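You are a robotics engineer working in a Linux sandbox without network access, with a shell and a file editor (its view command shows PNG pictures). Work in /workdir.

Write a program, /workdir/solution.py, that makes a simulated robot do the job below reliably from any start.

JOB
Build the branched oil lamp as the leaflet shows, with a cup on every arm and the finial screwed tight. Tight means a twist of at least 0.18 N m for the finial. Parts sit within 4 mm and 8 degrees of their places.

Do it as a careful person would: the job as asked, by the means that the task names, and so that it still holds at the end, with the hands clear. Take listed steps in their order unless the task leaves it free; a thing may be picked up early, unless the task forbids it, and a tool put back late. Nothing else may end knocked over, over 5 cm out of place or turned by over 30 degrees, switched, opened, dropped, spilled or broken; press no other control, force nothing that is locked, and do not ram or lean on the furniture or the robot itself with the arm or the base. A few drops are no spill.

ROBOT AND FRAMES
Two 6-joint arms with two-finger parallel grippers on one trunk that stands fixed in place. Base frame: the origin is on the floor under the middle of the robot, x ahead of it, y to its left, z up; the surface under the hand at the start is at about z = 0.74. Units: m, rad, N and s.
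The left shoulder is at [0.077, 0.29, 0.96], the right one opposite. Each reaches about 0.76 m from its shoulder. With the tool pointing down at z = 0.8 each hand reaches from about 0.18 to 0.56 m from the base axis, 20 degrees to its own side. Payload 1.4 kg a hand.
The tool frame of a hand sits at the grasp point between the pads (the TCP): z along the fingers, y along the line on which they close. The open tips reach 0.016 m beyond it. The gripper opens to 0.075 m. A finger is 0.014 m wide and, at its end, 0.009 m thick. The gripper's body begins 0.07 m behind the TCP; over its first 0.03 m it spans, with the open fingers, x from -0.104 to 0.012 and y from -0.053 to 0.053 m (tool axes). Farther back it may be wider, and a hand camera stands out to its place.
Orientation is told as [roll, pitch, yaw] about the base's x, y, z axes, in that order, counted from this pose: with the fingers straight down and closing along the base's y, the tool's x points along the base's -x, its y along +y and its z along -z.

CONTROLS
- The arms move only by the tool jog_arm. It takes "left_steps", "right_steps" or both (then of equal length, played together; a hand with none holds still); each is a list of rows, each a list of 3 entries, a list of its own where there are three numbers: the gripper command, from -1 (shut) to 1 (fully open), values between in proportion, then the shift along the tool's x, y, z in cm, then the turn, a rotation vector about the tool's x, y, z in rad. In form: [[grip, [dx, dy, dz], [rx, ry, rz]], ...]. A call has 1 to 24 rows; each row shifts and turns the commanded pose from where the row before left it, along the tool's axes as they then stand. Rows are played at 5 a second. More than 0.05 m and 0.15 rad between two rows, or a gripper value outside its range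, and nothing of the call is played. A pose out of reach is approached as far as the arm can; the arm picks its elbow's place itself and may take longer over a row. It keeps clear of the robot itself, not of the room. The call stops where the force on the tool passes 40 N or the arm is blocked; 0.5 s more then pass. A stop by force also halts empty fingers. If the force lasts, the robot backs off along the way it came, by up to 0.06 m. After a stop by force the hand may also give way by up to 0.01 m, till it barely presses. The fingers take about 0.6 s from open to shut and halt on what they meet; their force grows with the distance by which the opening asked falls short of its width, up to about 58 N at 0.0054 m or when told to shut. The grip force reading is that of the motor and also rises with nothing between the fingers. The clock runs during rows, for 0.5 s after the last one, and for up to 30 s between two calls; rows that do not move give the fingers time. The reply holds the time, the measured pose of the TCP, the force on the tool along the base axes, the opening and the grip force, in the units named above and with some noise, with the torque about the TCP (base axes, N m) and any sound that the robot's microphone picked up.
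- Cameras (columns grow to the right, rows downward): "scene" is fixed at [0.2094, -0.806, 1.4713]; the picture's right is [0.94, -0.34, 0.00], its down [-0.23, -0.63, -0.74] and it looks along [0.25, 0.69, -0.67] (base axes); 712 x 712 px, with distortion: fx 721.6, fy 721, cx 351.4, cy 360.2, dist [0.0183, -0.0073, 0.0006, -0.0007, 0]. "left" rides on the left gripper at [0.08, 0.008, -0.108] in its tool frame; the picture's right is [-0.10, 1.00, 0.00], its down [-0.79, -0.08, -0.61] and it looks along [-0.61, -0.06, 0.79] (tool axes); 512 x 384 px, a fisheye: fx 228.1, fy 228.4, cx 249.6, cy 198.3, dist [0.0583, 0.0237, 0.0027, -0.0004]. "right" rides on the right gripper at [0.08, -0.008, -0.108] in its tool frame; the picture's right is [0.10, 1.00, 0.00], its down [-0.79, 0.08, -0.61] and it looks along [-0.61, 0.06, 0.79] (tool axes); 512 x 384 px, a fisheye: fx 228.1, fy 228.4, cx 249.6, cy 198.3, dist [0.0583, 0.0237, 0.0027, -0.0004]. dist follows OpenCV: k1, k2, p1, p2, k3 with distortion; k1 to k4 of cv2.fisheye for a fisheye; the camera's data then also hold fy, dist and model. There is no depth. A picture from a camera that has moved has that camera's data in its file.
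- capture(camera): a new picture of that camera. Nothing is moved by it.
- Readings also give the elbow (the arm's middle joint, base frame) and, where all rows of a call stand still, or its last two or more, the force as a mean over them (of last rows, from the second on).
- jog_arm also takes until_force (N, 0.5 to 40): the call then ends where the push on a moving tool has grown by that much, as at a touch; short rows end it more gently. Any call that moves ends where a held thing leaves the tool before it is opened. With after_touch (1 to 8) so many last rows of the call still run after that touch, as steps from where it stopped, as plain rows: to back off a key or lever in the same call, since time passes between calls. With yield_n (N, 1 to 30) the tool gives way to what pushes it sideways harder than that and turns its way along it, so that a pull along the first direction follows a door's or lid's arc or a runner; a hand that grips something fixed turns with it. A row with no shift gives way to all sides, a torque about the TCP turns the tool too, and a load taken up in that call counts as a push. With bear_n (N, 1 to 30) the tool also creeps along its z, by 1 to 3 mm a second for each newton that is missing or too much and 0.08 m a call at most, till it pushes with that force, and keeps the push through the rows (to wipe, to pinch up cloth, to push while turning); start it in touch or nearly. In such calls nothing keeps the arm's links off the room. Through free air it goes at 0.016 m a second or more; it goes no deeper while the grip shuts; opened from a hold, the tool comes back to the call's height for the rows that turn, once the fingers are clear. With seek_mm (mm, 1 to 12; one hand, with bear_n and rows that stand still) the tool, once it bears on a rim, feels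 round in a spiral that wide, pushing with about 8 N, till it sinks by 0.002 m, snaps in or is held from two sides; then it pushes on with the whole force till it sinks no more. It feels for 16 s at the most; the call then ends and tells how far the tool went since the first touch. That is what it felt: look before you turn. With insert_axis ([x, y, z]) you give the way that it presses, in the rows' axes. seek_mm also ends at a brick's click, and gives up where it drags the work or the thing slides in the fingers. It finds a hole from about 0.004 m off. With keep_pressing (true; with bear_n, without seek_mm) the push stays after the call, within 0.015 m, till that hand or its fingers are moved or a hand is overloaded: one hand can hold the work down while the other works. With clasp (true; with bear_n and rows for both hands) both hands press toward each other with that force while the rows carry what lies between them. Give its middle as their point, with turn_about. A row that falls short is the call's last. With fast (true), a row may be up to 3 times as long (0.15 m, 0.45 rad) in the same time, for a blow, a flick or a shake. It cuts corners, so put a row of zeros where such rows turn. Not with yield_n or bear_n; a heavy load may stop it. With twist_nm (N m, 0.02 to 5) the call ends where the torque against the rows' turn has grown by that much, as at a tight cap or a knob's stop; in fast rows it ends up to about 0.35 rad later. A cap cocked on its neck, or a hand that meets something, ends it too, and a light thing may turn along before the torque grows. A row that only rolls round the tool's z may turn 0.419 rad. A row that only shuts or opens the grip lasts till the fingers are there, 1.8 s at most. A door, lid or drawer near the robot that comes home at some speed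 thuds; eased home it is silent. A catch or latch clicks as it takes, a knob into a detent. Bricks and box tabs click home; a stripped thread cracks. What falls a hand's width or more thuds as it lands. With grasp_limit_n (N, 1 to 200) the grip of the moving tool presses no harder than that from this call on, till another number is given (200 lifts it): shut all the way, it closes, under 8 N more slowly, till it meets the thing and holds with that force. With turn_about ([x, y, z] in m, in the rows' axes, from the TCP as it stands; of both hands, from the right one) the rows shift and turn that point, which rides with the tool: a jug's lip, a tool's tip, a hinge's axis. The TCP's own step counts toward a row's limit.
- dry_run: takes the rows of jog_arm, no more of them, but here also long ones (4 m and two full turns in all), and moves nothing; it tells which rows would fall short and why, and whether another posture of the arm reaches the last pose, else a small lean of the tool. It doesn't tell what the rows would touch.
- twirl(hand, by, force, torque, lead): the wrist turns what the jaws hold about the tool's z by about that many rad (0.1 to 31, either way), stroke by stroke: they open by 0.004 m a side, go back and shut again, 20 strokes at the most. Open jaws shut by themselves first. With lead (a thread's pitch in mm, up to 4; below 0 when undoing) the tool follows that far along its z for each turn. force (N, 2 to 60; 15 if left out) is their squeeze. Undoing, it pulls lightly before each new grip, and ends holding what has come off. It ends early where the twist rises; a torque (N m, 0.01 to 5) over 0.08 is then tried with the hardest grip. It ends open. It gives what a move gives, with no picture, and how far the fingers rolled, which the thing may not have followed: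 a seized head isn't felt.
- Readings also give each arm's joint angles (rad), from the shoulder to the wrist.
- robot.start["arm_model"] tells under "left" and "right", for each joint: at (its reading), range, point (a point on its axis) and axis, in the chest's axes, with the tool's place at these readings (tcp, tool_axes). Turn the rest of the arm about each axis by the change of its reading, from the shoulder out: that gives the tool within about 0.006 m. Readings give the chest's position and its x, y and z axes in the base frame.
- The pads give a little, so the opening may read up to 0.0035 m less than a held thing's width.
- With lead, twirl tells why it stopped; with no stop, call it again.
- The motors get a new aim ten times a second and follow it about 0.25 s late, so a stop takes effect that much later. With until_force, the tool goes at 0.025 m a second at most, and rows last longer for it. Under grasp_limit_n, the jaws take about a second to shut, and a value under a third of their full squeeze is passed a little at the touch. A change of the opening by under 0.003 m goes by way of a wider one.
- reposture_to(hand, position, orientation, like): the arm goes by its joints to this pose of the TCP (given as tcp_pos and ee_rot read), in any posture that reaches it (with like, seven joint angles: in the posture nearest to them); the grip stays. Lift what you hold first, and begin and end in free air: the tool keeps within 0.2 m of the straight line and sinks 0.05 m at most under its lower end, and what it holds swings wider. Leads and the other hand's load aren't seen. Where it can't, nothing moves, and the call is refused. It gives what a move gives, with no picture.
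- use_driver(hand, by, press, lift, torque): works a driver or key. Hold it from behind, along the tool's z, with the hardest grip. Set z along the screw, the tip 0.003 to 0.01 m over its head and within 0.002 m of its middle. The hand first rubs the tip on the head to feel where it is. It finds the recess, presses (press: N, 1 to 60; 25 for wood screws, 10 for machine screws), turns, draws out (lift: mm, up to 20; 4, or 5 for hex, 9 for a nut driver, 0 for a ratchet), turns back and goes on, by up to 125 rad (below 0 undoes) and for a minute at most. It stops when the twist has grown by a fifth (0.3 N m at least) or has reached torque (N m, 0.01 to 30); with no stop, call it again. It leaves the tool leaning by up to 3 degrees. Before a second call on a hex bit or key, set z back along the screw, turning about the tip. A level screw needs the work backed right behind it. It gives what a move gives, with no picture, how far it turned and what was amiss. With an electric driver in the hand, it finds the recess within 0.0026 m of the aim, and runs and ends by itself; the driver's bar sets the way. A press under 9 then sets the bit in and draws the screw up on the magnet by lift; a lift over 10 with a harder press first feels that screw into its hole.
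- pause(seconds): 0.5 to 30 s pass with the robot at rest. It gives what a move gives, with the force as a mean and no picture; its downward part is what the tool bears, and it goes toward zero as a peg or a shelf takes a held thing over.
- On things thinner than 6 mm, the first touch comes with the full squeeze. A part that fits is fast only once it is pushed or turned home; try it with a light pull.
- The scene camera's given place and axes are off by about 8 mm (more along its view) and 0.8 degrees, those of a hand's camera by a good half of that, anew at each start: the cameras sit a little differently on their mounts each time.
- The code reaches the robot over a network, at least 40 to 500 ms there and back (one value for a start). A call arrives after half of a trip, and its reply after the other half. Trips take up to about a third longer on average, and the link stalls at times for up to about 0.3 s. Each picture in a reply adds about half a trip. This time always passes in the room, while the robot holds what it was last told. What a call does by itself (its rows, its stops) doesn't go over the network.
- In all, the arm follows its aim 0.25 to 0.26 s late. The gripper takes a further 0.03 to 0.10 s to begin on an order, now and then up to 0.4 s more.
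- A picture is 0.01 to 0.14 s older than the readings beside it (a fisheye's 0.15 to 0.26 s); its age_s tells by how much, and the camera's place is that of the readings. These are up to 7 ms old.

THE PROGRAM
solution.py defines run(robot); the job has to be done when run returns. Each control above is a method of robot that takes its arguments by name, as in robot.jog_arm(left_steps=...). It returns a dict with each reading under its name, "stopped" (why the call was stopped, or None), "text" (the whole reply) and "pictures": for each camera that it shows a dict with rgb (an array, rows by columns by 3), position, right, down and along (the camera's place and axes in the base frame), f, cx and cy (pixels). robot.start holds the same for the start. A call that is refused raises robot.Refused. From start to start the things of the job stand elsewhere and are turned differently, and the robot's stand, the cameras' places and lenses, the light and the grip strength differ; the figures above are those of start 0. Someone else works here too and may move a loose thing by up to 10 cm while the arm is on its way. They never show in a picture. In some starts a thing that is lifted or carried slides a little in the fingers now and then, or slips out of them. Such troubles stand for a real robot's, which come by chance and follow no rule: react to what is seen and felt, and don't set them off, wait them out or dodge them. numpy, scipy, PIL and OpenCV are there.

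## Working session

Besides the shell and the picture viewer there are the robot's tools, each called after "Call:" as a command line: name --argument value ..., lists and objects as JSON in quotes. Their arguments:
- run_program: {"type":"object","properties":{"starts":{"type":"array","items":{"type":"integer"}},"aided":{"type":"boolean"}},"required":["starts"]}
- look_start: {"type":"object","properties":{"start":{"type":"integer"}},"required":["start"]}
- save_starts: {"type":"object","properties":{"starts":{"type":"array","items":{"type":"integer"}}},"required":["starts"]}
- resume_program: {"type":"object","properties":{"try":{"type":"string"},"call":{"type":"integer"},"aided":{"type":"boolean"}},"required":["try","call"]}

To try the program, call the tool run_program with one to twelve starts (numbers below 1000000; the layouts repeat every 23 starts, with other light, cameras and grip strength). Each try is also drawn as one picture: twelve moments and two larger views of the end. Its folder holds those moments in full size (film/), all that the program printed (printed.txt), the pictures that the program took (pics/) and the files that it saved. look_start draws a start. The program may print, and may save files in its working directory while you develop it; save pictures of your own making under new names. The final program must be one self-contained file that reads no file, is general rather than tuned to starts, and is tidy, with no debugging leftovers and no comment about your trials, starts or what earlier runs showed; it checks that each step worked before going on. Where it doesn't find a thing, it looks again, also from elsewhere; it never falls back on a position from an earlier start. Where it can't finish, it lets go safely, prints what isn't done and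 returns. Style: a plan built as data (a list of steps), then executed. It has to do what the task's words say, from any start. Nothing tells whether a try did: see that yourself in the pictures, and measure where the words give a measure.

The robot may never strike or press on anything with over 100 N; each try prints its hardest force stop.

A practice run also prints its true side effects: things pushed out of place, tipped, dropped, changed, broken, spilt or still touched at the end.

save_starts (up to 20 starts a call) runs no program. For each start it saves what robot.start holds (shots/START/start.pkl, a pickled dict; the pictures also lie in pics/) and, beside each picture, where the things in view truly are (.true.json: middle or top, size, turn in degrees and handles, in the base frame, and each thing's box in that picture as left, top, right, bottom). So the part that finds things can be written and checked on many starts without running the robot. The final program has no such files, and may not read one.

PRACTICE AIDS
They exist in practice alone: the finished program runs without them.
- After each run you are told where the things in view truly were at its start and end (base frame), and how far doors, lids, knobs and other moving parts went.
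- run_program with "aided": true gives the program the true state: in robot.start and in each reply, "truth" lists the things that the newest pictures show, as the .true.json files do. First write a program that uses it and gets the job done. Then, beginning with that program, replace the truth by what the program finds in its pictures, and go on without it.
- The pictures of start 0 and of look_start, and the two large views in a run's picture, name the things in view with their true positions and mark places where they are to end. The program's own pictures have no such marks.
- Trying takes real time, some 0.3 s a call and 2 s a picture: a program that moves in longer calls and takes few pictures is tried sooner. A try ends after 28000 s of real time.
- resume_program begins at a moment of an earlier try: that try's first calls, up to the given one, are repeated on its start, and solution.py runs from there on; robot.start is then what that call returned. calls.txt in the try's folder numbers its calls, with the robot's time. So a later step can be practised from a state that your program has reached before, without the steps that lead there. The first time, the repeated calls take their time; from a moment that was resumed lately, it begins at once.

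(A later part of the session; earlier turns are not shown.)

```bash
cd /workdir && cat src/bench.py src/fit.py src/eyes.py
```

```text
# ---------------------------------------------------------------- what is known of the table

UNSEEN = np.vstack([box((250, 650), (-300, 200), (950, 958), 0.02).skin, box((200, 700), 1600, (810, 815), 0.03).skin,
                    box((0, 400), 1600, (0, 5), 0.03).placed(pose(spin(1, -1.08), (0.64, 0, 0.76))).skin])
ASTRAY = turned([(0, 0), (110, 0), (110, 225), (0, 225)], 0.015).skin       # where a lamp that was moved may have its rod
SPOTS = np.array([(x, y, TABLE) for x in (0.36, 0.6) for y in (-0.45, -0.15, 0.15, 0.45)])


class Bench:
    """The hands, the things on the table, and what stands in the way."""
    LOW, HIGH = np.array([0.12, -0.8, TABLE - 0.0325]), np.array([0.8, 0.8, TABLE + 0.07])

    def __init__(self, robot):
        self.hands = [Hand(robot, side) for side in SIDES]
        self.hands[0].other, self.hands[1].other = self.hands[::-1]
        self.eyes, self.things, self.rng = Eyes(robot, self.hands), [], np.random.default_rng(0)
        self.fixed, self.last_seen, self.astray = Obstacles((UNSEEN, 0), (TRUNK, 0)), [], np.zeros((0, 3))
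        self.lamp, self.yaw_known, self.tight, self.rack_moved, self.in_vain = None, False, False, False, 0
        self.latest, self.mishaps = [], []          # the newest pinch, and those after which a step went wrong

    def loose(self, kind=None):
        """The parts that are not on the lamp."""
        return [thing for thing in self.things if thing not in self.lamp.family and kind in (None, thing.kind)]

    def mounted(self, kind):
        return [thing for thing in self.lamp.family if thing.kind == kind] if self.lamp else []

    def held(self):
        return [hand.load for hand in self.hands if hand.load]

    def nearest_hands(self, point):
        return sorted(self.hands, key=lambda hand: np.linalg.norm(shoulder(hand.side) - point))

    def missing(self):
        return {kind: count - sum(thing.kind == kind for thing in self.things) for kind, count in COUNTS.items()}

    def solids(self, without=()):
        return [thing.solid for thing in self.things if thing not in without]

    def obstacles(self, without=()):
        return self.fixed + Obstacles((skin_of(self.solids(without)), 0), (self.astray, 0))

    def around(self, hand, narrowly=False):
        """All that a hand has to keep clear of; the other arm gets a wider berth, unless there is no room for it."""
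        return self.obstacles(hand.guests) + Obstacles((skin_of(hand.other.solids()), 0.002 if narrowly else 0.015))

    def go(self, hand, tool):
        """Brings a hand to a pose through free air; the other hand makes way if it has to, unless it holds a part out."""
        q = hand.linkage.joints(tool)[0]
        crowded = Obstacles((skin_of(hand.other.solids()), 0), table=False).room(hand.solids(q[None]))[0] < 0.025
        if crowded and not hand.other.load or not hand.travel(q, self.around(hand), True):
            if not hand.other.load:
                self.park(hand.other)
            if not hand.travel(q, self.around(hand, narrowly=True), True):
                raise Trouble(f'the {hand.side} hand finds no way')

    def park(self, hand):
        if np.abs(hand.q - PARKED).max() > 0.1 and not hand.travel(PARKED, self.around(hand)):
            hand.travel(PARKED, self.around(hand, narrowly=True))

    def watch(self, hand, target, liking, distance=0.13, radius=0.03, avoid=Obstacles()):
        """A picture of a point from a direction that is liked; none if the hand finds no place for it."""
        obstacles = self.around(hand) + avoid
        solids = self.solids() * (radius < 0.1) + hand.other.solids(seen=True) + self.clutter.screens
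        blockers = [(shape, at) for shape, at in solids if shape.depth(apply(inv(at), target)) > 0.012]
        for q, _ in zip(self.eyes.viewpoint(hand, target, obstacles, blockers, distance, liking, radius), range(3)):
            if hand.travel(q, obstacles):
                return [self.eyes.look(hand)]
        return []

    def look_round(self, target, bearings, rise, distance, radius):
        """Pictures of a point by the nearer hand, from several bearings about its own."""
        hand = self.nearest_hands(target)[0]
        toward, views = unit((shoulder(hand.side) - target) * (1, 1, 0)), []
        self.park(hand.other)
        for bearing in bearings:
            liked = unit(spin(2, bearing) @ toward + rise * EZ)
            views += self.watch(hand, target, lambda directions: 6 * directions @ liked, distance, radius)
        return views

    def survey(self):
        """Looks all over the table, and finds the parts."""
        views = []
        for hand in self.hands:
            self.park(hand.other)
            views += [self.eyes.capture(hand) for q in SURVEY if hand.travel(q, self.around(hand))]
        self.park(self.hands[-1])
        views = self.eyes.chart(views)
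        self.clutter = Clutter(views, self.hands[0].linkage.base(self.hands[0].linkage.numbers))
        self.search(views, self.LOW, self.HIGH)

    def search(self, views, low, high):
        """Finds missing parts in a box of space."""
        for thing in Search(views, self.solids(), self.clutter).run(low, high, self.missing()):
            self.clutter.erase(*thing.solid)
            thing.lay(thing.at)
            if thing.kind == 'foot':
                if self.lamp is None:
                    self.lamp = thing
                    Thing('rod', thing.at).put(thing, thing.at, spread(0.2, 0.1))
                self.lamp.lay(pose(self.lamp.at[:3, :3], np.r_[thing.at[:2, 3], TABLE]))
                self.things, self.yaw_known = self.loose() + self.lamp.family, bool(self.mounted('cross hub'))
                self.align_lamp()
            else:
                self.things.append(thing)
                self.adopt(thing)
        self.clutter.update()
        self.fixed = Obstacles((self.clutter.points, 0.001), (apply(self.clutter.base, TRUNK), 0))

    def adopt(self, thing):
        """Counts a part that is found on its seat as mounted; so too one well down the rod, and the finial on its top."""
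        highest = 0.012 if thing.kind == 'finial' else max(lead(thing.kind) - 0.035, 0.005)
        seats = free_seats(self, thing.kind)
        for host, seat in sorted(seats, key=lambda entry: gap(entry[0].place @ entry[1], thing.at)[1]):
            x, y, z = thing.middle - apply(host.place @ seat, thing.shape.middle)
            if np.hypot(x, y) < 0.008 and -0.01 < z < highest:
                self.tight, thing.seat = False, seat
                return thing.put(host, host.place @ seat, looseness(thing.kind))
        return None

    def find_missing(self):
        """Looks for missing parts where they were last seen, and then all over the table, unless that has failed thrice."""
        near = self.last_seen or [SPOTS.mean(0)]
        spots = sorted(SPOTS, key=lambda spot: np.linalg.norm(spot - near, axis=1).min())
        for spot in self.last_seen + spots * (self.in_vain < 3):
            if self.rack_moved or any(self.missing().values()):
                views = self.look_round(spot, (-1.3, -0.5, 0.0, 0.5, 1.3), 1.2, 0.22, 0.1)
                if self.rack_moved:
                    self.clutter.find_rack(views)
                reach, self.rack_moved = np.array([0.19, 0.19, 1.0]), False
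                self.search(views, np.maximum(spot - reach, self.LOW), np.minimum(spot + reach, self.HIGH))
                if self.lamp in self.things and np.linalg.norm(self.lamp.at[:3, 3] - spot) < 0.15:
                    self.search(views, self.lamp.at[:3, 3] - (0.15, 0.15, 0), self.lamp.at[:3, 3] + (0.15, 0.15, 0.28))
        self.last_seen, self.in_vain = [], (self.in_vain + 1) * any(self.missing().values())
        if self.lamp in self.things:
            self.astray = np.zeros((0, 3))

    def lose(self, thing):
        """Gives up the belief of where a thing is, but keeps clear of that place. The lamp is found again as a whole."""
        self.last_seen.append(np.r_[thing.middle[:2], TABLE])
        if thing not in self.held():
            self.astray = np.vstack([self.astray, skin_of([member.solid for member in thing.family])]
                                    + [apply(thing.at, ASTRAY)] * (thing is self.lamp))
        self.things = [other for other in self.things if other not in thing.family]
        thing.put(None, thing.place, thing.doubt)

    def check_rack(self, view):
        """If a picture shows that the rack has been moved, it has to be found anew, and so have the parts on it."""
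        if self.clutter.rack_gone(view):
            shape, at = self.clutter.rack[0]
            self.rack_moved, self.last_seen = True, [at[:3, 3]] + self.last_seen
            for thing in self.loose():
                if not thing.host and shape.depth(apply(inv(at), np.r_[thing.middle[:2], TABLE + 0.01])) < 0:
                    self.lose(thing)
            raise Trouble('the rack is not where it was')

    def align_lamp(self):
        """Looks at the lamp from two sides to learn just where it stands, and how its hubs are turned."""
        foot, family, tries = self.lamp, self.lamp.family, []
        views = self.look_round(apply(foot.at, 0.11 * EZ), (-0.7, 0.7), 0.7, 0.19, 0.1)
        start = [thing.at for thing in family]
        for yaw in np.radians(np.arange(0, 360, 10) if self.mounted('cross hub') else [0]):
            foot.at = start[0] @ pose(spin(2, yaw))
            seen = self.refit(family[:2] + [thing for thing in family if thing.kind.endswith(('hub', 'arm'))], views, True)
            tries.append((borne_out(sum(seen.values(), [])), [thing.at for thing in family]))
            for thing, at in zip(family, start):
                thing.at = at
        for thing, at in zip(family, max(tries, key=lambda entry: entry[0])[1]):
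            thing.at = at

    def refit(self, things, views, sweep=False, focus=None):
        """Fits things to new pictures, most of all about a point of focus; gives each thing's sightings."""
        seen = {}
        for thing in things:
            for link, _ in thing.chain:
                link.information = getattr(link, 'doubt', link.information)
            others = self.solids([thing]) + self.clutter.screens
            near = None if focus is None else apply(inv(thing.place), focus)
            seen[thing] = [Sighting(view, thing.shape, [(view, True)] + thing.chain,
                                    in_the_way(others, view, thing.middle, thing.shape.radius), thing.kind != 'rod', near)
                           for view in views]
        fit(sum(seen.values(), []), SWEPT if sweep else SWEPT[2:], sweep)
        for hand in self.hands:
            if hand.view in views and np.abs(hand.view.q - hand.q).max() < 0.01:
                hand.trust(hand.view)
        return seen

    def confirm(self, thing, views):
        """Fits a thing to new pictures, from more first guesses if it has shifted; tells how surely it is there."""
        start, tries = thing.at, []
        doubt = np.linalg.cholesky(np.linalg.inv(thing.doubt))
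        for attempt in range(36):
            thing.at = start @ twist(doubt @ self.rng.normal(0, 1.8 if attempt > 1 else 0, 6))
            sightings = sightings_of(thing, views, self.solids([thing]) + self.clutter.screens, fixed=True)
            thing.information = thing.doubt
            fit(sightings, SWEPT if attempt % 2 else WIDE, attempt % 2)
            tries.append((borne_out(sightings) + 0.1 * (attempt == 0), thing.at, [s.chain[0][0].at for s in sightings]))
            if max(entry[0] for entry in tries) > (0.75 if attempt < 10 else 0.5):
                break
        share, thing.at, cameras = max(tries, key=lambda entry: entry[0])
        before = [view.at for view in views]
        if share > 0.2:
            for view, at in zip(views, cameras):
                if view is not thing.chain[0][0]:
                    view.at = at
            sightings = self.refit([thing], views)[thing]
            if borne_out(sightings) > 0.4 or likeness(sightings) > 0.35:
                return borne_out(sightings) + likeness(sightings) / 2
        thing.at = start
        for view, at in zip(views, before):
            view.at = at
        return 0.0

    def brass_at(self, thing, views):
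        """From one where the pictures show brass all over a thing's place, to minus one; and at how many points."""
        points, seen = apply(thing.place, thing.shape.probes[0]), []
        screens = self.clutter.screens + [self.clutter.top] + [other.solid for other in self.things if other.kind == 'rod']
        for view in views:
            shown = view.sample(view.clear, points) > 0.9
            for shape, at in screens:
                shown &= ~shape.hides(apply(inv(at), points), apply(inv(at), view.at[:3, 3]))
            seen.extend(view.sample(widened(view.evidence, 2), points[shown]))
        return sum(seen) / (len(seen) + 5), len(seen)

    def gone(self, view):
        """The things on the table that a picture should show, and does not."""
        eye = view.at[:3, 3]
        near = [thing for thing in self.things if thing.host is None and np.linalg.norm(thing.middle - eye) < 0.35]
        return [thing for thing in near for brass, count in [self.brass_at(thing, [view])] if count > 40 and brass < -0.3]


# ---------------------------------------------------------------- fitting shapes to pictures

WIDE = (8, 5, 3, 2)                 # how far (pixels) edges are sought, round by round, from a poor first guess
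SWEPT = (12, 5, 3, 2)               # the same, if the first round sweeps the whole shape over the picture


class Sighting:
    """A shape in a picture. Its pose in the camera is a chain of uncertain poses, some of them inverted.

    Given a focus, a point of the shape, the edges near it count most."""

    def __init__(self, view, shape, chain, blockers=(), brass=True, focus=None):
        self.view, self.shape, self.chain, self.blockers, self.brass = view, shape, chain, blockers, brass
        self.focus, self.support, self.count = focus, 0.0, 0

    def links(self):
        return [inv(link.at) if inverted else link.at for link, inverted in self.chain]

    def relative(self):
        T = np.eye(4)
        for link in self.links():
            T = T @ link
        return T

    def choose(self, most=400):
        """Picks the edge samples that the camera should see: outlines and sharp creases."""
        T, edges, lens = self.relative(), self.shape.edges, self.view.lens
        eye = inv(T)[:3, 3]
        facing = np.einsum('nki,ni->nk', edges[:, 2:], unit(eye - edges[:, 0]))
        rim = facing[:, 0] * facing[:, 1] < 0
        index = np.nonzero(rim | (self.shape.sharp & (facing.min(1) > 0.2)))[0]
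        index = index[sample(self.view.clear, lens.project(apply(T, edges[index, 0]))) > 0.9]
        index = index[np.linspace(0, len(index) - 1, min(len(index), most)).astype(int)]
        outward = unit(edges[index, 2] + edges[index, 3])
        keep = ~self.shape.hides(edges[index, 0] + 0.0004 * outward, eye)
        index, outward = index[keep], outward[keep]
        for shape, at in self.blockers:
            if not len(index):
                break
            back = inv(at) @ self.view.at
            keep = ~shape.hides(apply(back @ T, edges[index, 0] + 0.001 * outward), back[:3, 3], 0.0007)
            index, outward = index[keep], outward[keep]
        self.index, self.outward, self.rim = index, outward, rim[index]

    def search(self, reach, sweep=False):
        """Looks across each chosen edge, this many pixels each way, for the edge in the picture; or for all at once."""
        T, edges, lens = self.relative(), self.shape.edges[self.index], self.view.lens
        at, rates = pixel_rates(lens, apply(T, edges[:, 0]))
        along, out = (np.einsum('nij,nj->ni', rates, d @ T[:3, :3].T) for d in (edges[:, 1], self.outward))
        across = unit(along[:, ::-1] * (1, -1) + 1e-9)
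        across *= np.where((across * out).sum(1) < 0, -1, 1)[:, None]
        self.across, self.share = across, np.minimum(np.linalg.norm(along, axis=1) * 0.002 / 3, 1)
        if self.focus is not None:
            self.share /= 1 + (np.linalg.norm(edges[:, 0] - self.focus, axis=1) / 0.04) ** 2
        outline = self.rim & self.brass
        if sweep:
            at, reach = at + self.sweep(at, min(reach, self.view.roam), outline), 4
        offsets = np.arange(-np.ceil(reach) - 2, np.ceil(reach) + 2.1, 0.5)
        line = (at[:, None] + offsets[:, None] * across[:, None]).reshape(-1, 2)
        shade = sample(self.view.shades, line).reshape(len(at), len(offsets), 4)
        offset, self.strength, self.bare = locate_edges(shade, offsets, reach, outline)
        self.found = at + offset[:, None] * across

    def sweep(self, at, reach, outline):
        """The shift (pixels) that lays all the edges at once best on those of the picture."""
        shifts = np.mgrid[-reach:reach + 1, -reach:reach + 1].reshape(2, -1).T
        inner, outer = (sample(self.view.shades, (at + side * self.across + shifts[:, None]).reshape(-1, 2))
                        for side in (-1, 1))
        rise = (inner - outer).reshape(len(shifts), len(at), 4)
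        score = np.minimum(np.linalg.norm(rise[..., :3], axis=-1) / 0.15, 1) + outline * rise[..., 3]
        return shifts[np.argmax(score @ self.share / (self.share.sum() + 3) - 0.15 * (shifts ** 2).sum(1) / reach ** 2)]

    def misses(self):
        """How far (pixels) the model's edges lie from the found ones, and the rates of that for each link."""
        links, X = self.links(), self.shape.edges[self.index, 0]
        inner = []
        for link in links[::-1]:
            inner.append(X)
            X = apply(link, X)
        at, rates = pixel_rates(self.view.lens, X)
        row, J = np.einsum('ni,nij->nj', self.across, rates), []
        for (_, inverted), link, local in zip(self.chain, links, inner[::-1]):
            if inverted:
                J.append(-np.c_[row, np.cross(apply(link, local), row)])
            row = row @ link[:3, :3]
            if not inverted:
                J.append(np.c_[row, np.cross(local, row)])
        return ((at - self.found) * self.across).sum(1), J


def locate_edges(shade, offsets, reach, outline):
    """The likeliest edge on each line of samples: its offset, its strength, and whether brass ends there."""
    rise = shade[:, 2:] - shade[:, :-2]
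    offsets, n = offsets[1:-1], np.arange(len(shade))
    brass = shade[..., 3]
    bare = outline & (brass[:, len(offsets) // 2:].min(1) < 0.3) & (brass[:, :len(offsets) // 2 + 2].max(1) > 0.6)
    fading = np.sqrt(2 * np.maximum(-rise[..., 3], 0) * np.maximum(rise[..., 2] - rise[..., 1], 0))
    score = np.where(bare[:, None], fading, np.linalg.norm(rise[..., :3], axis=-1))
    peak = (score[:, 1:-1] >= score[:, :-2]) & (score[:, 1:-1] > score[:, 2:]) & (np.abs(offsets[1:-1]) <= reach)
    rank = np.sqrt(score[:, 1:-1]) * peak * np.exp(-(offsets[1:-1] / reach) ** 2)
    k = rank.argmax(1) + 1
    low, top, high = score[n, k - 1], score[n, k], score[n, k + 1]
    fraction = np.clip((low - high) / (2 * (low + high) - 4 * top - 1e-9), -0.5, 0.5)
    return offsets[k] + 0.5 * fraction, top * peak[n, k - 1], bare


def fit(sightings, reaches=(5, 3, 2), sweep=False):
    """Moves all uncertain poses of the sightings till the edges agree; updates what is known of them."""
    unknowns = list({id(link): link for s in sightings for link, _ in s.chain}.values())
    place = {id(link): slice(6 * k, 6 * k + 6) for k, link in enumerate(unknowns)}
    priors = [link.at for link in unknowns]
    for reach in reaches:
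        for s in sightings:
            s.choose()
        sightings = [s for s in sightings if len(s.index)]
        for s in sightings:
            s.search(reach, sweep and reach == reaches[0])
        for scale in (reach / 2, reach / 3, reach / 4):
            H, pull = np.zeros((6 * len(unknowns),) * 2), np.zeros(6 * len(unknowns))
            for link, prior in zip(unknowns, priors):
                k = place[id(link)]
                H[k, k], pull[k] = link.information, link.information @ untwist(inv(prior) @ link.at)
            for s in sightings:
                miss, rates = s.misses()
                J = np.zeros((len(miss), len(pull)))
                for (link, _), rate in zip(s.chain, rates):
                    J[:, place[id(link)]] += rate
                trust = np.clip(s.strength / np.where(s.bare, 0.12, 0.08), 0, 1) ** 2
                weight = s.share * trust / (1 + (miss / scale) ** 2) ** 2 / np.where(s.bare, 0.7, 0.8) ** 2
                H += J.T @ (J * weight[:, None])
                pull += J.T @ (miss * weight)
                s.count, s.support = len(miss), (trust * (np.abs(miss) < 0.9)).sum() / max(len(miss), 1)
            step = -np.linalg.solve(H, pull)
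            for link in unknowns:
                link.at = link.at @ twist(step[place[id(link)]])
    doubt = np.linalg.inv(H)
    for link in unknowns:
        link.information = np.linalg.inv(doubt[place[id(link)], place[id(link)]])


def borne_out(sightings):
    """The share of a fitted thing's edges that the pictures show; a half where too little of it can be seen."""
    return (sum(s.support * s.count for s in sightings) + 6) / (sum(s.count for s in sightings) + 12)


# ---------------------------------------------------------------- looking

SURVEY = np.radians([[52, -3, 99, 60, 109, 72], [-3, 8, 101, 50, 109, 82], [-20, 10, 95, 56, 103, 105],
                     [28, 9, 88, 57, 85, -11], [24, 7, 92, 51, 69, -79], [10, -9, 112, 37, 60, -103],
                     [-18, 1, 110, 47, 61, -103], [-26, 10, 115, 36, 101, -106], [-53, -3, 116, 64, 73, -59],
                     [-46, 7, 112, 37, 67, -87], [-28, -5, 112, 53, 59, -44], [-36, 8, 119, 29, 71, -28]])
PARKED = np.radians([-50, -10, 100, 65, 90, 0])


class Eyes:
    """Takes pictures with the hands' cameras and tells where they were taken from."""

    def __init__(self, robot, hands):
        self.robot, self.hands, self.map = robot, hands, None

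    def capture(self, hand):
        picture = self.robot.capture(camera=hand.side)['pictures'][hand.side]
        view = View(picture, hand.lens, hand.place, hand.side)
        view.q, hand.view = hand.q, view
        own = hand.solids(seen=True)
        covered = np.zeros(view.hidden.shape, np.uint8)
        for shape, at in own[:2] + own[4:] + hand.other.solids(seen=True):
            X = apply(inv(view.at) @ at, shape.skin)
            X = X[X[:, 2] > 0.15 * np.linalg.norm(X, axis=1)]
            if len(X) > 2:
                cv2.fillConvexPoly(covered, cv2.convexHull(view.lens.project(X).round().astype(np.int32)), 1)
        view.hidden = cv2.dilate(covered, np.ones((7, 7), np.uint8)) > 0
        return view

    def chart(self, views):
        """Makes the table's map from first pictures, and learns from them how the arms truly stand."""
        placed = [max(views[:4], key=lambda v: v.table().sum())]
        self.map = TableMap(placed)
        for lap in range(4):
            before = len(placed)
            for view in views + views:
                if view not in placed and self.map.locate(view, wide=True):
                    self.map.add(view)
                    placed.append(view)
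            if len(placed) < 4 or (lap > 1 and len(placed) == before):
                break
            self.map.adjust(placed)
            for hand in self.hands:
                hand.linkage.sightings = [v for v in placed if v.side == hand.side]
            calibrate([hand.linkage for hand in self.hands if hand.linkage.sightings])
            placed = [v for hand in self.hands for v in hand.linkage.believable()]
            self.map = TableMap(placed)
            for hand in self.hands:
                for view in views:
                    if view.side == hand.side and view not in placed:
                        view.at = hand.linkage.tool(view.q) @ hand.linkage.mount
        if any(len(hand.linkage.sightings) < 5 for hand in self.hands):
            raise Trouble('the pictures of the table do not fit together')
        for view in placed:
            view.information = spread(0.4, 0.08)
        for hand in self.hands:
            hand.linkage.sightings = []
        return placed

    def look(self, hand):
        """A new picture; where the table tells its place, the hand's place is corrected too."""
        view = self.glance(hand, SWEPT[0])
        if self.map.locate(view):
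            hand.trust(view)
        return view

    def glance(self, hand, roam=5):
        """A new picture from where the joints' readings put the camera, of things whose places are well known."""
        view = self.capture(hand)
        view.information, view.roam = spread(2, 0.4), roam
        return view

    def viewpoint(self, hand, target, obstacles, blockers, distance, liking, radius=0.03):
        """Joint angles from which the hand's camera sees the target freely, from a direction that is liked."""
        rng, n = hand.rng, 20000
        q = rng.uniform(Q_LOW + 0.15, Q_HIGH - 0.15, (n, 6))
        q[:, :3], q[:, 3] = (0, 0, 1.5), rng.uniform(-1.0, 2.1, n)
        heading = np.arctan2(*(target - shoulder(hand.side))[1::-1])
        q[:, 0] = -SIGN[hand.side] * heading + rng.uniform(-0.7, 0.7, n)
        cameras, span = forward(hand.side, q) @ hand.linkage.mount, distance * (1 + 1.1 * rng.random(n) ** 1.5)
        rim, pixels = np.minimum(radius / span * 228, 70), rng.uniform((-230, -190), (230, 20), (n, 2))
        framed = (np.linalg.norm(pixels, axis=1) < 255 - rim) & (np.abs(pixels[:, 1] + 85) < 105 - rim)
        framed &= (pixels[:, 1] < -35 - rim) | (np.abs(pixels[:, 0]) > 85 + rim)
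        toward = -np.einsum('nij,nj->ni', cameras[:, :3, :3], hand.lens.rays(pixels + (253, 195)))
        cameras[:, :3, 3] = target + span[:, None] * toward
        q, reach = hand.linkage.joints(cameras @ inv(hand.linkage.mount))
        cost = np.log(span / distance) - liking(toward) + 0.5 * np.linalg.norm((q - hand.q) * hand.LEVER, axis=1)
        order = np.nonzero(framed & (reach > 0.12) & (cameras[:, 2, 3] > TABLE + 0.035))[0]
        probes = target + np.vstack([np.zeros(3), 0.25 * radius * np.eye(3), -0.25 * radius * np.eye(3)[:2]])
        for batch in np.array_split(order[np.argsort(cost[order])], 1 + len(order) // 100):
            for k in batch[hand.room(obstacles, q[batch], 0.015, 0.014) > 0.014]:
                eye = cameras[k, :3, 3]
                if not any(shape.hides(apply(inv(at), probes), apply(inv(at), eye)).any() for shape, at in blockers):
                    yield q[k]
```

```bash
cd /workdir && cat ovs.py vw.py; python3 - <<'E'
import cv2,numpy as np
rows=[]
for r,n in (('030_start102',565),('030_start102',570),('030_start113',None)):
    if n is None: continue
    im=cv2.imread(f'runs/{r}/ov/{n:04d}.jpg'); rows.append(im)
w=max(r.shape[1] for r in rows)
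cv2.imwrite('v/m.png',np.vstack([np.pad(r,((0,0),(0,w-r.shape[1]),(0,0))) for r in rows]))
E
grep -n "plugged" runs/030_start102/log.txt runs/030_start113/log.txt | cut -c1-120
```

```text
import cv2,numpy as np,glob,sys
# ovs.py RUN start:n,n,n ... [-w width]
run=sys.argv[1]; rows=[]; W=512
for a in sys.argv[2:]:
    if a.startswith('w='): W=int(a[2:]); continue
    s,ns=a.split(':')
    for n in ns.split(','):
        for f in sorted(glob.glob(f'/workdir/runs/{run}_start{s}/ov/{int(n):04d}*.jpg'))[:1]:
            im=cv2.imread(f)[:,:W]; rows.append(np.pad(im,((0,0),(0,W-im.shape[1]),(0,0))))
k=max(1536//W,1)
while len(rows)%k: rows.append(rows[0]*0)
cv2.imwrite('v/m.png',np.vstack([np.hstack(rows[i:i+k]) for i in range(0,len(rows),k)]))
import sys,cv2,glob,numpy as np
run=sys.argv[1]; ims=[]
for n in map(int,sys.argv[2:]):
    f=sorted(glob.glob(f'/workdir/runs/{run}/views/*.png'),key=lambda f:abs(int(f[-8:-4])-n))[0]
    im=cv2.imread(f)[...,:3].copy(); cv2.putText(im,f[-8:-4],(5,20),0,0.6,(0,255,255),2); ims.append(im)
while len(ims)%3 and len(ims)>3: ims.append(ims[0]*0)
cv2.imwrite('/workdir/v/m.png',np.vstack([np.hstack(ims[i:i+3]) for i in range(0,len(ims),3)]))
runs/030_start102/log.txt:233:316|783   plugged [ 0.52  0.3   1.81  0.16 -0.17 -0.05]
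runs/030_start102/log.txt:276:368|916   plugged [ 1.22  1.65  0.83 -0.24 -1.1  -0.64]
runs/030_start102/log.txt:307:405|1011   plugged [-4.46 -1.39 15.5  -0.99  4.3   0.12]
runs/030_start102/log.txt:337:442|1089   plugged [-0.48 -0.87  1.88 -0.3   0.67 -0.69]
runs/030_start102/log.txt:467:537|1388   plugged [1.   0.44 3.   0.1  1.13 0.41]
runs/030_start102/log.txt:497:570|1464   plugged [ 1.75 -0.19 -2.73  0.09  1.34  0.33]
runs/030_start102/log.txt:546:621|1590   plugged [-0.42 -1.2  -1.26 -1.46 -0.28  0.18]
runs/030_start102/log.txt:580:656|1683   plugged [-1.76  1.65  2.52  0.51 -1.14  0.7 ]
runs/030_start102/log.txt:629:707|1821   plugged [ 0.86 -0.05 -1.06  1.43  1.29 -0.8 ]
runs/030_start102/log.txt:663:741|1942   plugged [ 0.03 -1.15 -0.28  0.64 -0.46 -0.02]
runs/030_start102/log.txt:697:777|2040   plugged [-2.13 -0.26 -0.76  0.05  1.5  -0.15]
runs/030_start102/log.txt:875:942|2468   plugged [ 0.2  -0.06  2.76 -0.22  1.54  0.31]
runs/030_start102/log.txt:920:994|2602   plugged [ 1.76  0.9   0.18  0.06  2.06 -1.16]
runs/030_start102/log.txt:955:1027|2676   plugged [-0.58  1.74 -0.09  0.49  0.31  1.63]
runs/030_start113/log.txt:222:309|676   plugged [ 0.42 -0.46  1.06  0.17 -0.65 -0.02]
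runs/030_start113/log.txt:265:363|803   plugged [ 0.45 -0.09  2.73 -0.06  0.   -0.32]
runs/030_start113/log.txt:309:416|923   plugged [-0.94  0.28  0.95  0.11  1.43  0.11]
runs/030_start113/log.txt:382:491|1100   plugged [ 0.19 -0.02  0.47  0.26  0.87 -0.55]
runs/030_start113/log.txt:412:528|1184   plugged [ 1.18 -0.94  0.98 -3.91 -4.8  -1.05]
runs/030_start113/log.txt:467:670|1469   plugged [ 2.   -0.73 -0.46 -0.35 -0.66  0.78]
runs/030_start113/log.txt:497:707|1548   plugged [ 1.4  -1.11 -0.28 -0.49 -0.2   0.43]
runs/030_start113/log.txt:530:748|1636   plugged [-0.85  0.1   0.6  -0.51  1.33 -0.31]
```

View /workdir/v/m.png

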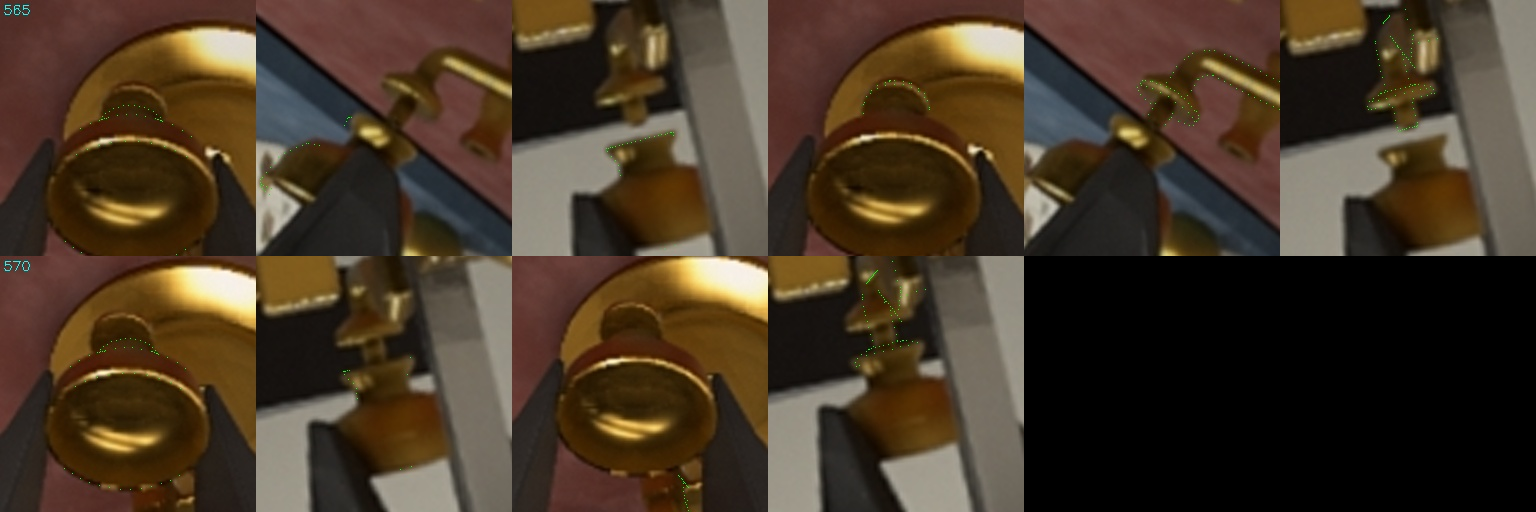

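```bash
cd /workdir && sed -n 1,130p src/find.py; ls runs/03*/ck_*.pkl runs/02[89]*/ck_*.pkl | tr '\n' ' '; cat exp/full.py exp/e11.py
```

```text
# ---------------------------------------------------------------- finding parts in pictures

class Thing(Guess):
    """A part of the lamp. Its pose counts from its host: the part it sits on, a hand's camera, or else the room."""

    def __init__(self, kind, at):
        super().__init__(at, spread(5, 12))
        self.kind, self.shape, self.likeness = kind, SHAPES[kind], 0.0
        self.host, self.guests, self.seat, self.doubt = None, [], None, spread(2, 3)
        rise = self.middle[2] - self.shape.middle[2] - TABLE
        self.standing = 'arm' not in kind and at[2, 2] > 0.9 and abs(rise) < 0.007
        if self.standing:
            self.at = pose(swing(at[:3, 2], EZ) @ at[:3, :3], self.middle - (self.shape.middle[2] + rise) * EZ)
            self.information = spread((5, 5, 0.3), (0.2, 0.2, 15))

    def put(self, host, place, doubt):
        """Gives the thing a new host, and a doubt that each later fit of its pose begins with."""
        if self.host:
            self.host.guests.remove(self)
        self.host, self.at, self.doubt = host, inv(host.place) @ place if host else place, doubt
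        if host:
            host.guests.append(self)

    def lay(self, place):
        """Puts the thing on the table, where later fits may shift and turn it, but hardly lift or tilt it."""
        if 'baluster' in self.kind and place[:3, 2] @ (0.96 * EZ - place[:3, 3]) < 0:
            place = place @ pose(spin(0, np.pi), 2 * self.shape.middle)     # its ends are alike: the nearer is its top
        if 'arm' not in self.kind and place[2, 2] > 0.999:
            self.put(None, place, spread((2, 2, 0.2), (0.1, 0.1, 3 if 'hub' in self.kind else 0.7)))
        else:
            self.put(None, place, spread((3, 3, 0.4), (1.5, 1.5, 6), moved(place, -apply(place, self.shape.middle))))

    @property
    def place(self):
        return self.host.place @ self.at if self.host else self.at

    @property
    def fallen(self):
        return 'arm' not in self.kind and self.place[2, 2] < 0.9

    @property
    def chain(self):
        return (self.host.chain if self.host else []) + [(self, False)]

    @property
    def family(self):
        return [self] + [thing for guest in self.guests for thing in guest.family]

    @property
    def middle(self):
        return apply(self.place, self.shape.middle)

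    @property
    def solid(self):
        return self.shape, self.place


def lattice(low, high, size):
    return np.stack(np.meshgrid(*(np.arange(a, b, size, dtype=np.float32) for a, b in zip(low, high)), indexing='ij'), -1)


def in_the_way(solids, view, target, radius):
    """Those of the solids that may hide, or be hidden by, a ball about the target."""
    eye = view.at[:3, 3]
    rays = np.array([apply(at, shape.middle) for shape, at in solids] + [target]) - eye
    size = np.arcsin(np.minimum(np.r_[[shape.radius for shape, _ in solids], radius] / np.linalg.norm(rays, axis=1), 1))
    apart = np.arccos(np.clip(unit(rays) @ unit(rays[-1]), -1, 1))
    return [solid for solid, near in zip(solids, apart < size + size[-1]) if near]


def silhouette(view, shape, at):
    """A window of the picture about the shape, and the pixels in it that the shape covers."""
    uv, size = view.pixels(apply(at, shape.skin)), (view.lens.width, view.lens.height)
    (left, top), (right, bottom) = np.clip([uv.min(0) - 6, uv.max(0) + 7], 0, size).astype(int)
    window, back = np.s_[top:bottom, left:right], inv(at) @ view.at
    rays, covered = view.lens.grid[window], np.zeros((bottom - top, right - left), np.uint8)
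    if covered.size:
        cv2.fillConvexPoly(covered, cv2.convexHull((uv - (left, top)).round().astype(np.int32)), 1)
        covered = cv2.dilate(covered, np.ones((3, 3), np.uint8))
        covered[covered > 0] = shape.hides(apply(back, 2 * rays[covered > 0]), back[:3, 3])
    return window, covered


def widened(image, pixels):
    return cv2.dilate(image, cv2.getStructuringElement(cv2.MORPH_ELLIPSE, (2 * pixels + 1,) * 2))


def showing(views, thing, most=7):
    """Those of the views that show a thing best."""
    points = apply(thing.place, thing.shape.probes[0])
    worth = np.array([v.sample(v.clear, points).mean() ** 2 / np.linalg.norm(v.at[:3, 3] - thing.middle) for v in views])
    return [views[k] for k in np.argsort(-worth)[:most] if worth[k] > 1.2]


def sightings_of(thing, views, solids, fixed=False):
    """Sightings whose fit leaves the views where they are; if fixed, also the thing's hosts."""
    chain = [(Guess(thing.host.place, spread(0.3, 0.1)), False), (thing, False)] if fixed and thing.host else thing.chain
    return [Sighting(v, thing.shape, chain[-1:] if v is thing.chain[0][0] else [(Guess(v.at, v.information), True)] + chain,
                     in_the_way(solids, v, thing.middle, thing.shape.radius), thing.kind != 'rod') for v in views]


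def likeness(sightings, taken=None):
    """How well fitted sightings show their shape: new brass inside its outline, none round it, and its edges."""
    inside, around, edges = np.zeros((3, 2))
    for s in sightings:
        if s.count:
            T, lens = s.relative(), s.view.lens
            at, across = lens.project(apply(T, s.shape.edges[s.index[s.rim], 0])), s.across[s.rim]
            size = lens.f[0] / np.linalg.norm(apply(T, s.shape.middle))
            inner, outer = at - max(0.0022 * size, 1.2) * across, at + max(0.003 * size, 3) * across
            weight = s.share[s.rim] * ~s.shape.hides(apply(inv(T), 2 * lens.rays(outer)), inv(T)[:3, 3], 0.001)
            free = [1 - sample(taken[s.view], uv) if taken else 1 for uv in (inner, outer)]
            inside += (weight * free[0]) @ sample(s.view.evidence, inner), (weight * (1 + free[0]) / 2).sum()
            around += (weight * free[1]) @ np.maximum(sample(s.view.evidence, outer), 0), (weight * free[1]).sum()
            edges += s.support * s.share.sum(), s.share.sum()
    inside, around, edges = (total / (weight + 3) for total, weight in (inside, around, edges))
    return ((1 + inside) / 2 - around) * np.sqrt(edges)


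class Search:
    """Finds parts where the views agree on brass that no known thing accounts for."""
    CELL, LIKELY = 0.0025, 0.43

    def __init__(self, views, known, clutter):
        self.views, self.clutter, self.solids = views, clutter, clutter.screens + [clutter.top]
        self.rng = np.random.default_rng(len(views))
        self.taken = {view: np.zeros(view.hidden.shape, np.uint8) for view in views}
        for solid in known:
runs/028_start69/ck_783.pkl runs/028_start69/ck_boot.pkl runs/028_start70/ck_483.pkl runs/028_start70/ck_boot.pkl runs/028_start71/ck_1036.pkl runs/028_start71/ck_1149.pkl runs/028_start71/ck_290.pkl runs/028_start71/ck_797.pkl runs/028_start71/ck_83.pkl runs/028_start71/ck_905.pkl runs/028_start71/ck_boot.pkl runs/028_start72/ck_452.pkl runs/028_start72/ck_455.pkl runs/028_start72/ck_458.pkl runs/028_start72/ck_462.pkl runs/028_start72/ck_465.pkl runs/028_start72/ck_490.pkl runs/028_start72/ck_boot.pkl runs/028_start81/ck_351.pkl runs/028_start81/ck_545.pkl runs/028_start81/ck_878.pkl runs/028_start81/ck_987.pkl runs/028_start81/ck_boot.pkl runs/028_start84/ck_1025.pkl runs/028_start84/ck_1476.pkl runs/028_start84/ck_1849.pkl runs/028_start84/ck_617.pkl runs/028_start84/ck_911.pkl runs/028_start84/ck_boot.pkl runs/028_start86/ck_279.pkl runs/028_start86/ck_457.pkl runs/028_start86/ck_548.pkl runs/028_start86/ck_571.pkl runs/028_start86/ck_579.pkl runs/028_start86/ck_960.pkl runs/028_start86/ck_boot.pkl runs/028_start88/ck_167.pkl runs/028_start88/ck_756.pkl runs/028_start88/ck_804.pkl runs/028_start88/ck_861.pkl runs/028_start88/ck_871.pkl runs/028_start88/ck_880.pkl runs/028_start88/ck_boot.pkl runs/029_start100/ck_491.pkl runs/029_start100/ck_541.pkl runs/029_start100/ck_boot.pkl runs/029_start101/ck_237.pkl runs/029_start101/ck_258.pkl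 runs/029_start101/ck_268.pkl runs/029_start101/ck_277.pkl runs/029_start101/ck_286.pkl runs/029_start101/ck_295.pkl runs/029_start101/ck_boot.pkl runs/029_start108/ck_547.pkl runs/029_start108/ck_861.pkl runs/029_start108/ck_871.pkl runs/029_start108/ck_882.pkl runs/029_start108/ck_896.pkl runs/029_start108/ck_909.pkl runs/029_start108/ck_boot.pkl runs/029_start110/ck_130.pkl runs/029_start110/ck_197.pkl runs/029_start110/ck_220.pkl runs/029_start110/ck_277.pkl runs/029_start110/ck_297.pkl runs/029_start110/ck_323.pkl runs/029_start110/ck_boot.pkl runs/029_start96/ck_226.pkl runs/029_start96/ck_boot.pkl runs/029_start97/ck_60.pkl runs/029_start97/ck_866.pkl runs/029_start97/ck_870.pkl runs/029_start97/ck_boot.pkl runs/029_start98/ck_270.pkl runs/029_start98/ck_343.pkl runs/029_start98/ck_481.pkl runs/029_start98/ck_900.pkl runs/029_start98/ck_boot.pkl runs/029_start99/ck_227.pkl runs/029_start99/ck_375.pkl runs/029_start99/ck_392.pkl runs/029_start99/ck_545.pkl runs/029_start99/ck_797.pkl runs/029_start99/ck_810.pkl runs/029_start99/ck_boot.pkl runs/030_start102/ck_1052.pkl runs/030_start102/ck_583.pkl runs/030_start102/ck_669.pkl runs/030_start102/ck_boot.pkl runs/030_start103/ck_507.pkl runs/030_start103/ck_514.pkl runs/030_start103/ck_652.pkl runs/030_start103/ck_boot.pkl runs/030_start105/ck_171.pkl runs/030_start105/ck_198.pkl runs/030_start105/ck_248.pkl runs/030_start105/ck_boot.pkl runs/030_start106/ck_1083.pkl runs/030_start106/ck_1210.pkl runs/030_start106/ck_267.pkl runs/030_start106/ck_337.pkl runs/030_start106/ck_385.pkl runs/030_start106/ck_734.pkl runs/030_start106/ck_boot.pkl runs/030_start112/ck_401.pkl runs/030_start112/ck_boot.pkl runs/030_start113/ck_1006.pkl runs/030_start113/ck_1319.pkl runs/030_start113/ck_1674.pkl runs/030_start113/ck_248.pkl runs/030_start113/ck_541.pkl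 runs/030_start113/ck_boot.pkl runs/030_start114/ck_415.pkl runs/030_start114/ck_boot.pkl runs/030_start95/ck_110.pkl runs/030_start95/ck_477.pkl runs/030_start95/ck_494.pkl runs/030_start95/ck_511.pkl runs/030_start95/ck_528.pkl runs/030_start95/ck_93.pkl runs/030_start95/ck_boot.pkl runs/031_start118/ck_1091.pkl runs/031_start118/ck_656.pkl runs/031_start118/ck_828.pkl runs/031_start118/ck_83.pkl runs/031_start118/ck_953.pkl runs/031_start118/ck_boot.pkl runs/031_start124/ck_320.pkl runs/031_start124/ck_430.pkl runs/031_start124/ck_60.pkl runs/031_start124/ck_boot.pkl runs/031_start125/ck_1315.pkl runs/031_start125/ck_683.pkl runs/031_start125/ck_boot.pkl runs/031_start128/ck_1219.pkl runs/031_start128/ck_407.pkl runs/031_start128/ck_685.pkl runs/031_start128/ck_boot.pkl runs/031_start131/ck_1157.pkl runs/031_start131/ck_1315.pkl runs/031_start131/ck_595.pkl runs/031_start131/ck_790.pkl runs/031_start131/ck_992.pkl runs/031_start131/ck_boot.pkl runs/031_start133/ck_1099.pkl runs/031_start133/ck_245.pkl runs/031_start133/ck_744.pkl runs/031_start133/ck_boot.pkl runs/031_start134/ck_183.pkl runs/031_start134/ck_294.pkl runs/031_start134/ck_347.pkl runs/031_start134/ck_366.pkl runs/031_start134/ck_382.pkl runs/031_start134/ck_399.pkl runs/031_start134/ck_415.pkl runs/031_start136/ck_186.pkl runs/031_start136/ck_361.pkl runs/031_start136/ck_405.pkl runs/031_start136/ck_748.pkl runs/031_start136/ck_868.pkl runs/031_start136/ck_871.pkl runs/031_start136/ck_boot.pkl STACK_ONLY=[]
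def print(*a): log('PRINT',*a); builtins.print(R.n,*a)
def traced(name):
    f=globals()[name]
    def g(*a,**k):
        t=time.process_time()
        d=[x.side if isinstance(x,Hand) else '%s%s'%(x.kind,(x.middle*1e3).round()) if isinstance(x,Thing) else '%s %s pivot %.2f drop %.3f tilt %.0f'%(x.hand.side,x.kind,x.pivot,x.drop,np.degrees(np.arccos(-x.aim(0)[2,2] if x.hand.load else 1))) if isinstance(x,Mount) else 'grasp pinch %s z %s d %.1f'%((x.pinch*1e3).round(),x.tools[:3,2],x.depth*1e3) if isinstance(x,Grasps) else '' for x in a]
        if not name.startswith('plan'): log(' >',name,*[x for x in d if x])
        r=f(*a,**k)
        if name.startswith('plan'): log(' ',name,*[x for x in d if x],'cpu %.1f'%(time.process_time()-t),len(r) if isinstance(r,list) else r is not None)
        return r
    globals()[name]=g
for name in 'pick put_down slide hand_over seat plan_direct plan_pass plan_stagings plan_slides'.split(): traced(name)
_search=Bench.search
def search(self,views,low,high):
    old=list(self.things); _search(self,views,low,high)
    log(' search',len(views),'found',[(t.kind,(t.middle*1e3).round().tolist(),round(float(t.likeness),2)) for t in self.things if t not in old][:3],'missing',{k:v for k,v in self.missing().items() if v})
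Bench.search=search
import resource
def logged(bench,name,step):
    def g(*a):
        n=R.n; log('==',name)
        try: step(*a)
        except Trouble:
            if R.n>n and len(CK)<7: CK.append(1); checkpoint(str(R.n),(bench,))
            if START in STACK_ONLY and 'finial' in name and bench.mounted('bowl') and not bench.held() and R.n>n+60: raise RuntimeError('finial failed')
            raise
        if R.n>n:
            log('   done real %.0f cpu %.0f rss %d'%(time.time()-T0,time.process_time(),resource.getrusage(resource.RUSAGE_SELF).ru_maxrss//1024))
            if not CK and step is find_parts: CK.append(1); checkpoint('boot',(bench,))
        if time.time()-T0>LIMIT: raise RuntimeError('time is up')
    return g
CK=[]; LIMIT=5400
START=int(os.getcwd().split('start')[-1].split('/')[0]) if 'start' in os.getcwd() else -1
def main(robot):
    bench=Bench(robot); plan=PLAN
    log('cwd',os.getcwd())
    if START in STACK_ONLY: plan=[p for p in PLAN if 'arm' not in p[0] and 'cup' not in p[0]]
    if START in STACK_ONLY: global SETBACKS; SETBACKS=3
    undone=carry_out(bench,[(n,logged(bench,n,s),a) for n,s,a in plan])
    print('undone',undone[:1],len(undone))
_missing=Bench.find_missing; SWEEPS=[0]
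def find_missing(self):
    if any(self.missing().values()): SWEEPS[0]+=1
    if time.time()-T0>LIMIT: raise RuntimeError('time is up')
    _missing(self)
Bench.find_missing=find_missing
```

```bash
cd /workdir && cat src/job.py
```

```text
# ---------------------------------------------------------------- the steps of the job

def cheapest(plans):
    return min(plans, key=lambda plan: plan[0], default=None)


def next_move(bench, thing, grace):
    """The next move of a part on a way to its seat, by one hand or by both: a skill and its arguments, or None."""
    hands = [thing.host] if thing.host else bench.nearest_hands(thing.middle)
    direct = cheapest(plan for hand in hands for plan in plan_direct(bench, hand, thing, grace))
    if direct:
        way = direct[1]
        return (seat, way) if thing.host else (pick, way.hand, thing, way.grasps)
    for giver in hands * bool(thing.kind in HUBS or thing.fallen or thing.host):
        passing = plan_pass(bench, giver, thing, grace)
        if passing:
            return (hand_over, giver, *passing[1:]) if thing.host else (pick, giver, thing, passing[0])
    return None


def leads_on(bench, thing, place):
    """Whether a part would have a way to its seat if it lay at this place."""
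    now = thing.host, thing.place, thing.doubt
    thing.lay(place)
    move = next_move(bench, thing, 0.0)
    thing.put(*now)
    return move is not None


def choose_staging(bench, thing, zones, grace, due):
    """A hand, grasp, place and lean to put a part down with. For one that is due, dead ends are added to the zones."""
    plans = []
    for _ in range(8):
        best = cheapest((cost, hand, *plan) for hand in ([thing.host] if thing.host else bench.hands)
                        for cost, *plan in plan_stagings(bench, hand, thing, zones, grace))
        if not best:
            break
        place = lain(thing, *best[3:])
        if not due or leads_on(bench, thing, place):
            return best[1:]
        plans.append(best[1:])
        zones.append((apply(place, thing.shape.middle),) * 2 + (-0.01,))
    return plans[0] if plans else None


def stage(bench, thing, zones=(), grace=0.0, due=False):
    """Puts a part in a free and handy place, outside the lamp's room and these zones; tells whether there was a way."""
    narrow = lamp_zones(bench) + list(zones)
    if thing.host is None:
        plan = choose_staging(bench, thing, narrow, grace, due)
        if not plan:
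            return False
        pick(bench, plan[0], thing, plan[1])
    plan = choose_staging(bench, thing, narrow, 0.0, due) or choose_staging(bench, thing, lamp_zones(bench), 0.0, False)
    if not plan:
        raise Trouble(f'there is no room to put the {thing.kind} down')
    put_down(bench, thing.host, *plan[2:])
    return True


def clear_one(bench, zones, but=None):
    """Takes one part out of some zones, the deepest that can be taken; tells whether there was one."""
    depths = {thing: leeway(zones, skin_of([thing.solid])).min() for thing in bench.loose() if thing is not but}
    return any(stage(bench, thing, zones) for thing in sorted(depths, key=depths.get) if depths[thing] < 0)


def find_parts(bench):
    """Finds all parts. One that does not sit surely in the fingers is put down, to be found anew."""
    if bench.eyes.map is None:
        bench.survey()
    bench.find_missing()
    if bench.missing()['foot']:
        raise Trouble('the foot is not to be seen')
    for thing in bench.held():
        if not thing.host.sure:
            stage(bench, thing)


def place_foot(bench):
    """Clears the workplace and the way there, and slides the foot to it. Once parts are on it, less will do."""
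    for attempt in range(5):
        distance, turn = (0.05, 0.28) if bench.mounted('dish') or attempt > 2 else (0.02, 0.2)
        place = bench.lamp.at
        if bench.yaw_known and np.linalg.norm(place[:3, 3] - workplace(bench)) < distance and askew(place) < turn:
            return
        for thing in bench.held():
            stage(bench, thing)
        for _ in range(16):
            if not clear_one(bench, lamp_zones(bench)):
                break
        best = cheapest((cost, hand, grasp, end) for hand in bench.hands for cost, grasp, end in plan_slides(bench, hand))
        if best:
            slide(bench, *best[1:])
    if not bench.mounted('cross hub'):
        raise Trouble('the foot has not come to its place')


def make_way(bench, things, kind):
    """Moves something so that one of these parts may get to its seat; tells whether anything could be moved."""
    if bench.held():
        return stage(bench, things[0], due=things[0].kind == kind)
    return (clear_one(bench, lamp_zones(bench))
            or any(stage(bench, thing, [(thing.middle, thing.middle, 0.0)], grace, True)
                   for grace in (0.0, 0.002, 0.004) for thing in things)
            or any(clear_one(bench, [approach_zone(thing)], thing) for thing in things))


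def mount(bench, kind, count):
    """Brings the number of parts of a kind on the lamp up to this count. With each detour it gets less choosy."""
    detours = 0
    for _ in range(14):
        if len(bench.mounted(kind)) >= count:
            return
        things = bench.held() or sorted(bench.loose(kind), key=lambda part: np.linalg.norm(part.middle - bench.lamp.middle))
        graces = (0.0, 0.002) if bench.held() else [np.clip(0.0007 * (detours - 1), 0, 0.002)]
        moves = (next_move(bench, thing, grace) for grace in graces for thing in things if thing.kind == kind)
        skill, *arguments = next(filter(None, moves), [None])
        if skill:
            skill(bench, *arguments)
        elif make_way(bench, things, kind):
            detours += 1
        else:
            raise Trouble(f'no {kind} can be taken')
    raise Trouble(f'the {kind} does not get to its seat')


def tighten_finial(bench):
    """Takes hold of the finial once more, unless it is known to be tight."""
    finial = bench.mounted('finial')[0]
    if not bench.tight:
        grasps = Grasps.drawn('finial', bench.rng, True)
        best = cheapest(plan for hand in bench.hands for plan in plan_mounts(bench, hand, finial, grasps, 0.001))
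        if best:
            way = best[1]
            finial.at = pose(way.seats[:3, :3], finial.at[:3, 3])
            reach_for(bench, way.hand, finial, way.grasps)
            take_hold(bench, way.hand, finial, way.grasps)
            if screw(bench, way):
                release(bench, way)
    if not bench.tight:
        raise Trouble('the finial is not tight')


def inspect(bench):
    """Makes sure that all cups are still on their arms, and takes the hands away."""
    views = bench.look_round(apply(bench.lamp.at, 0.16 * EZ), (-0.9, 0.0, 0.9), 0.6, 0.22, 0.12)
    for cup in bench.mounted('cup'):
        check_seat(bench, cup, views, 0.003)
    for hand in bench.hands:
        bench.park(hand)


LEAFLET = [('dish', 1), ('short baluster', 1), ('cross hub', 1), ('long arm', 4), ('cup', 4), ('tall baluster', 1),
           ('straight hub', 1), ('short arm', 2), ('cup', 2), ('bowl', 1), ('finial', 1)]
ORDER = [kind for kind, count in LEAFLET for _ in range(count)]
PLAN = ([('find the parts', find_parts, ()), ('place the foot', place_foot, ())]
        + [(f'mount {kind} {ORDER[:k + 1].count(kind)} of {COUNTS[kind]}', mount, (kind, ORDER[:k + 1].count(kind)))
           for k, kind in enumerate(ORDER)]
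        + [('tighten the finial', tighten_finial, ()), ('inspect the lamp', inspect, ())])
SETBACKS = 12                       # how often one step may go wrong


def leave(bench):
    """Puts down what the hands hold, and takes them away."""
    for hand in bench.hands:
        try:
            if hand.load:
                stage(bench, hand.load)
            bench.park(hand)
        except (Trouble, hand.robot.Refused) as trouble:
            print(f'leaving: {trouble}')


def take_note(bench, trouble):
    """Draws the lessons from a setback. A hold that has seen two of them is not trusted any more."""
    if isinstance(trouble, Slip):
        bench.lose(trouble.thing)
    bench.mishaps, bench.latest = bench.mishaps + bench.latest, []
    for hand in bench.hands:
        hand.mishaps += 1
        hand.sure = hand.sure and hand.mishaps < 2


def carry_out(bench, plan):
    """Carries out the steps in order. After a setback it begins again: a step that is already done costs nothing."""
    setbacks, done, furthest = [0] * len(plan), 0, 0
    while done < len(plan):
        name, step, arguments = plan[done]
        try:
            step(bench, *arguments)
            done += 1
        except (Trouble, bench.eyes.robot.Refused) as trouble:
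            print(f'{name}: {trouble}')
            take_note(bench, trouble)
            setbacks[done] += 1
            if setbacks[done] == SETBACKS:
                leave(bench)
                return [name for name, _, _ in plan[done:]]
            done = 0
        if done > furthest:
            furthest, bench.mishaps, bench.latest = done, [], []
    return []


def run(robot):
    undone = carry_out(Bench(robot), PLAN)
    print('Not done: ' + ', '.join(undone) if undone else 'The lamp is built.')
```

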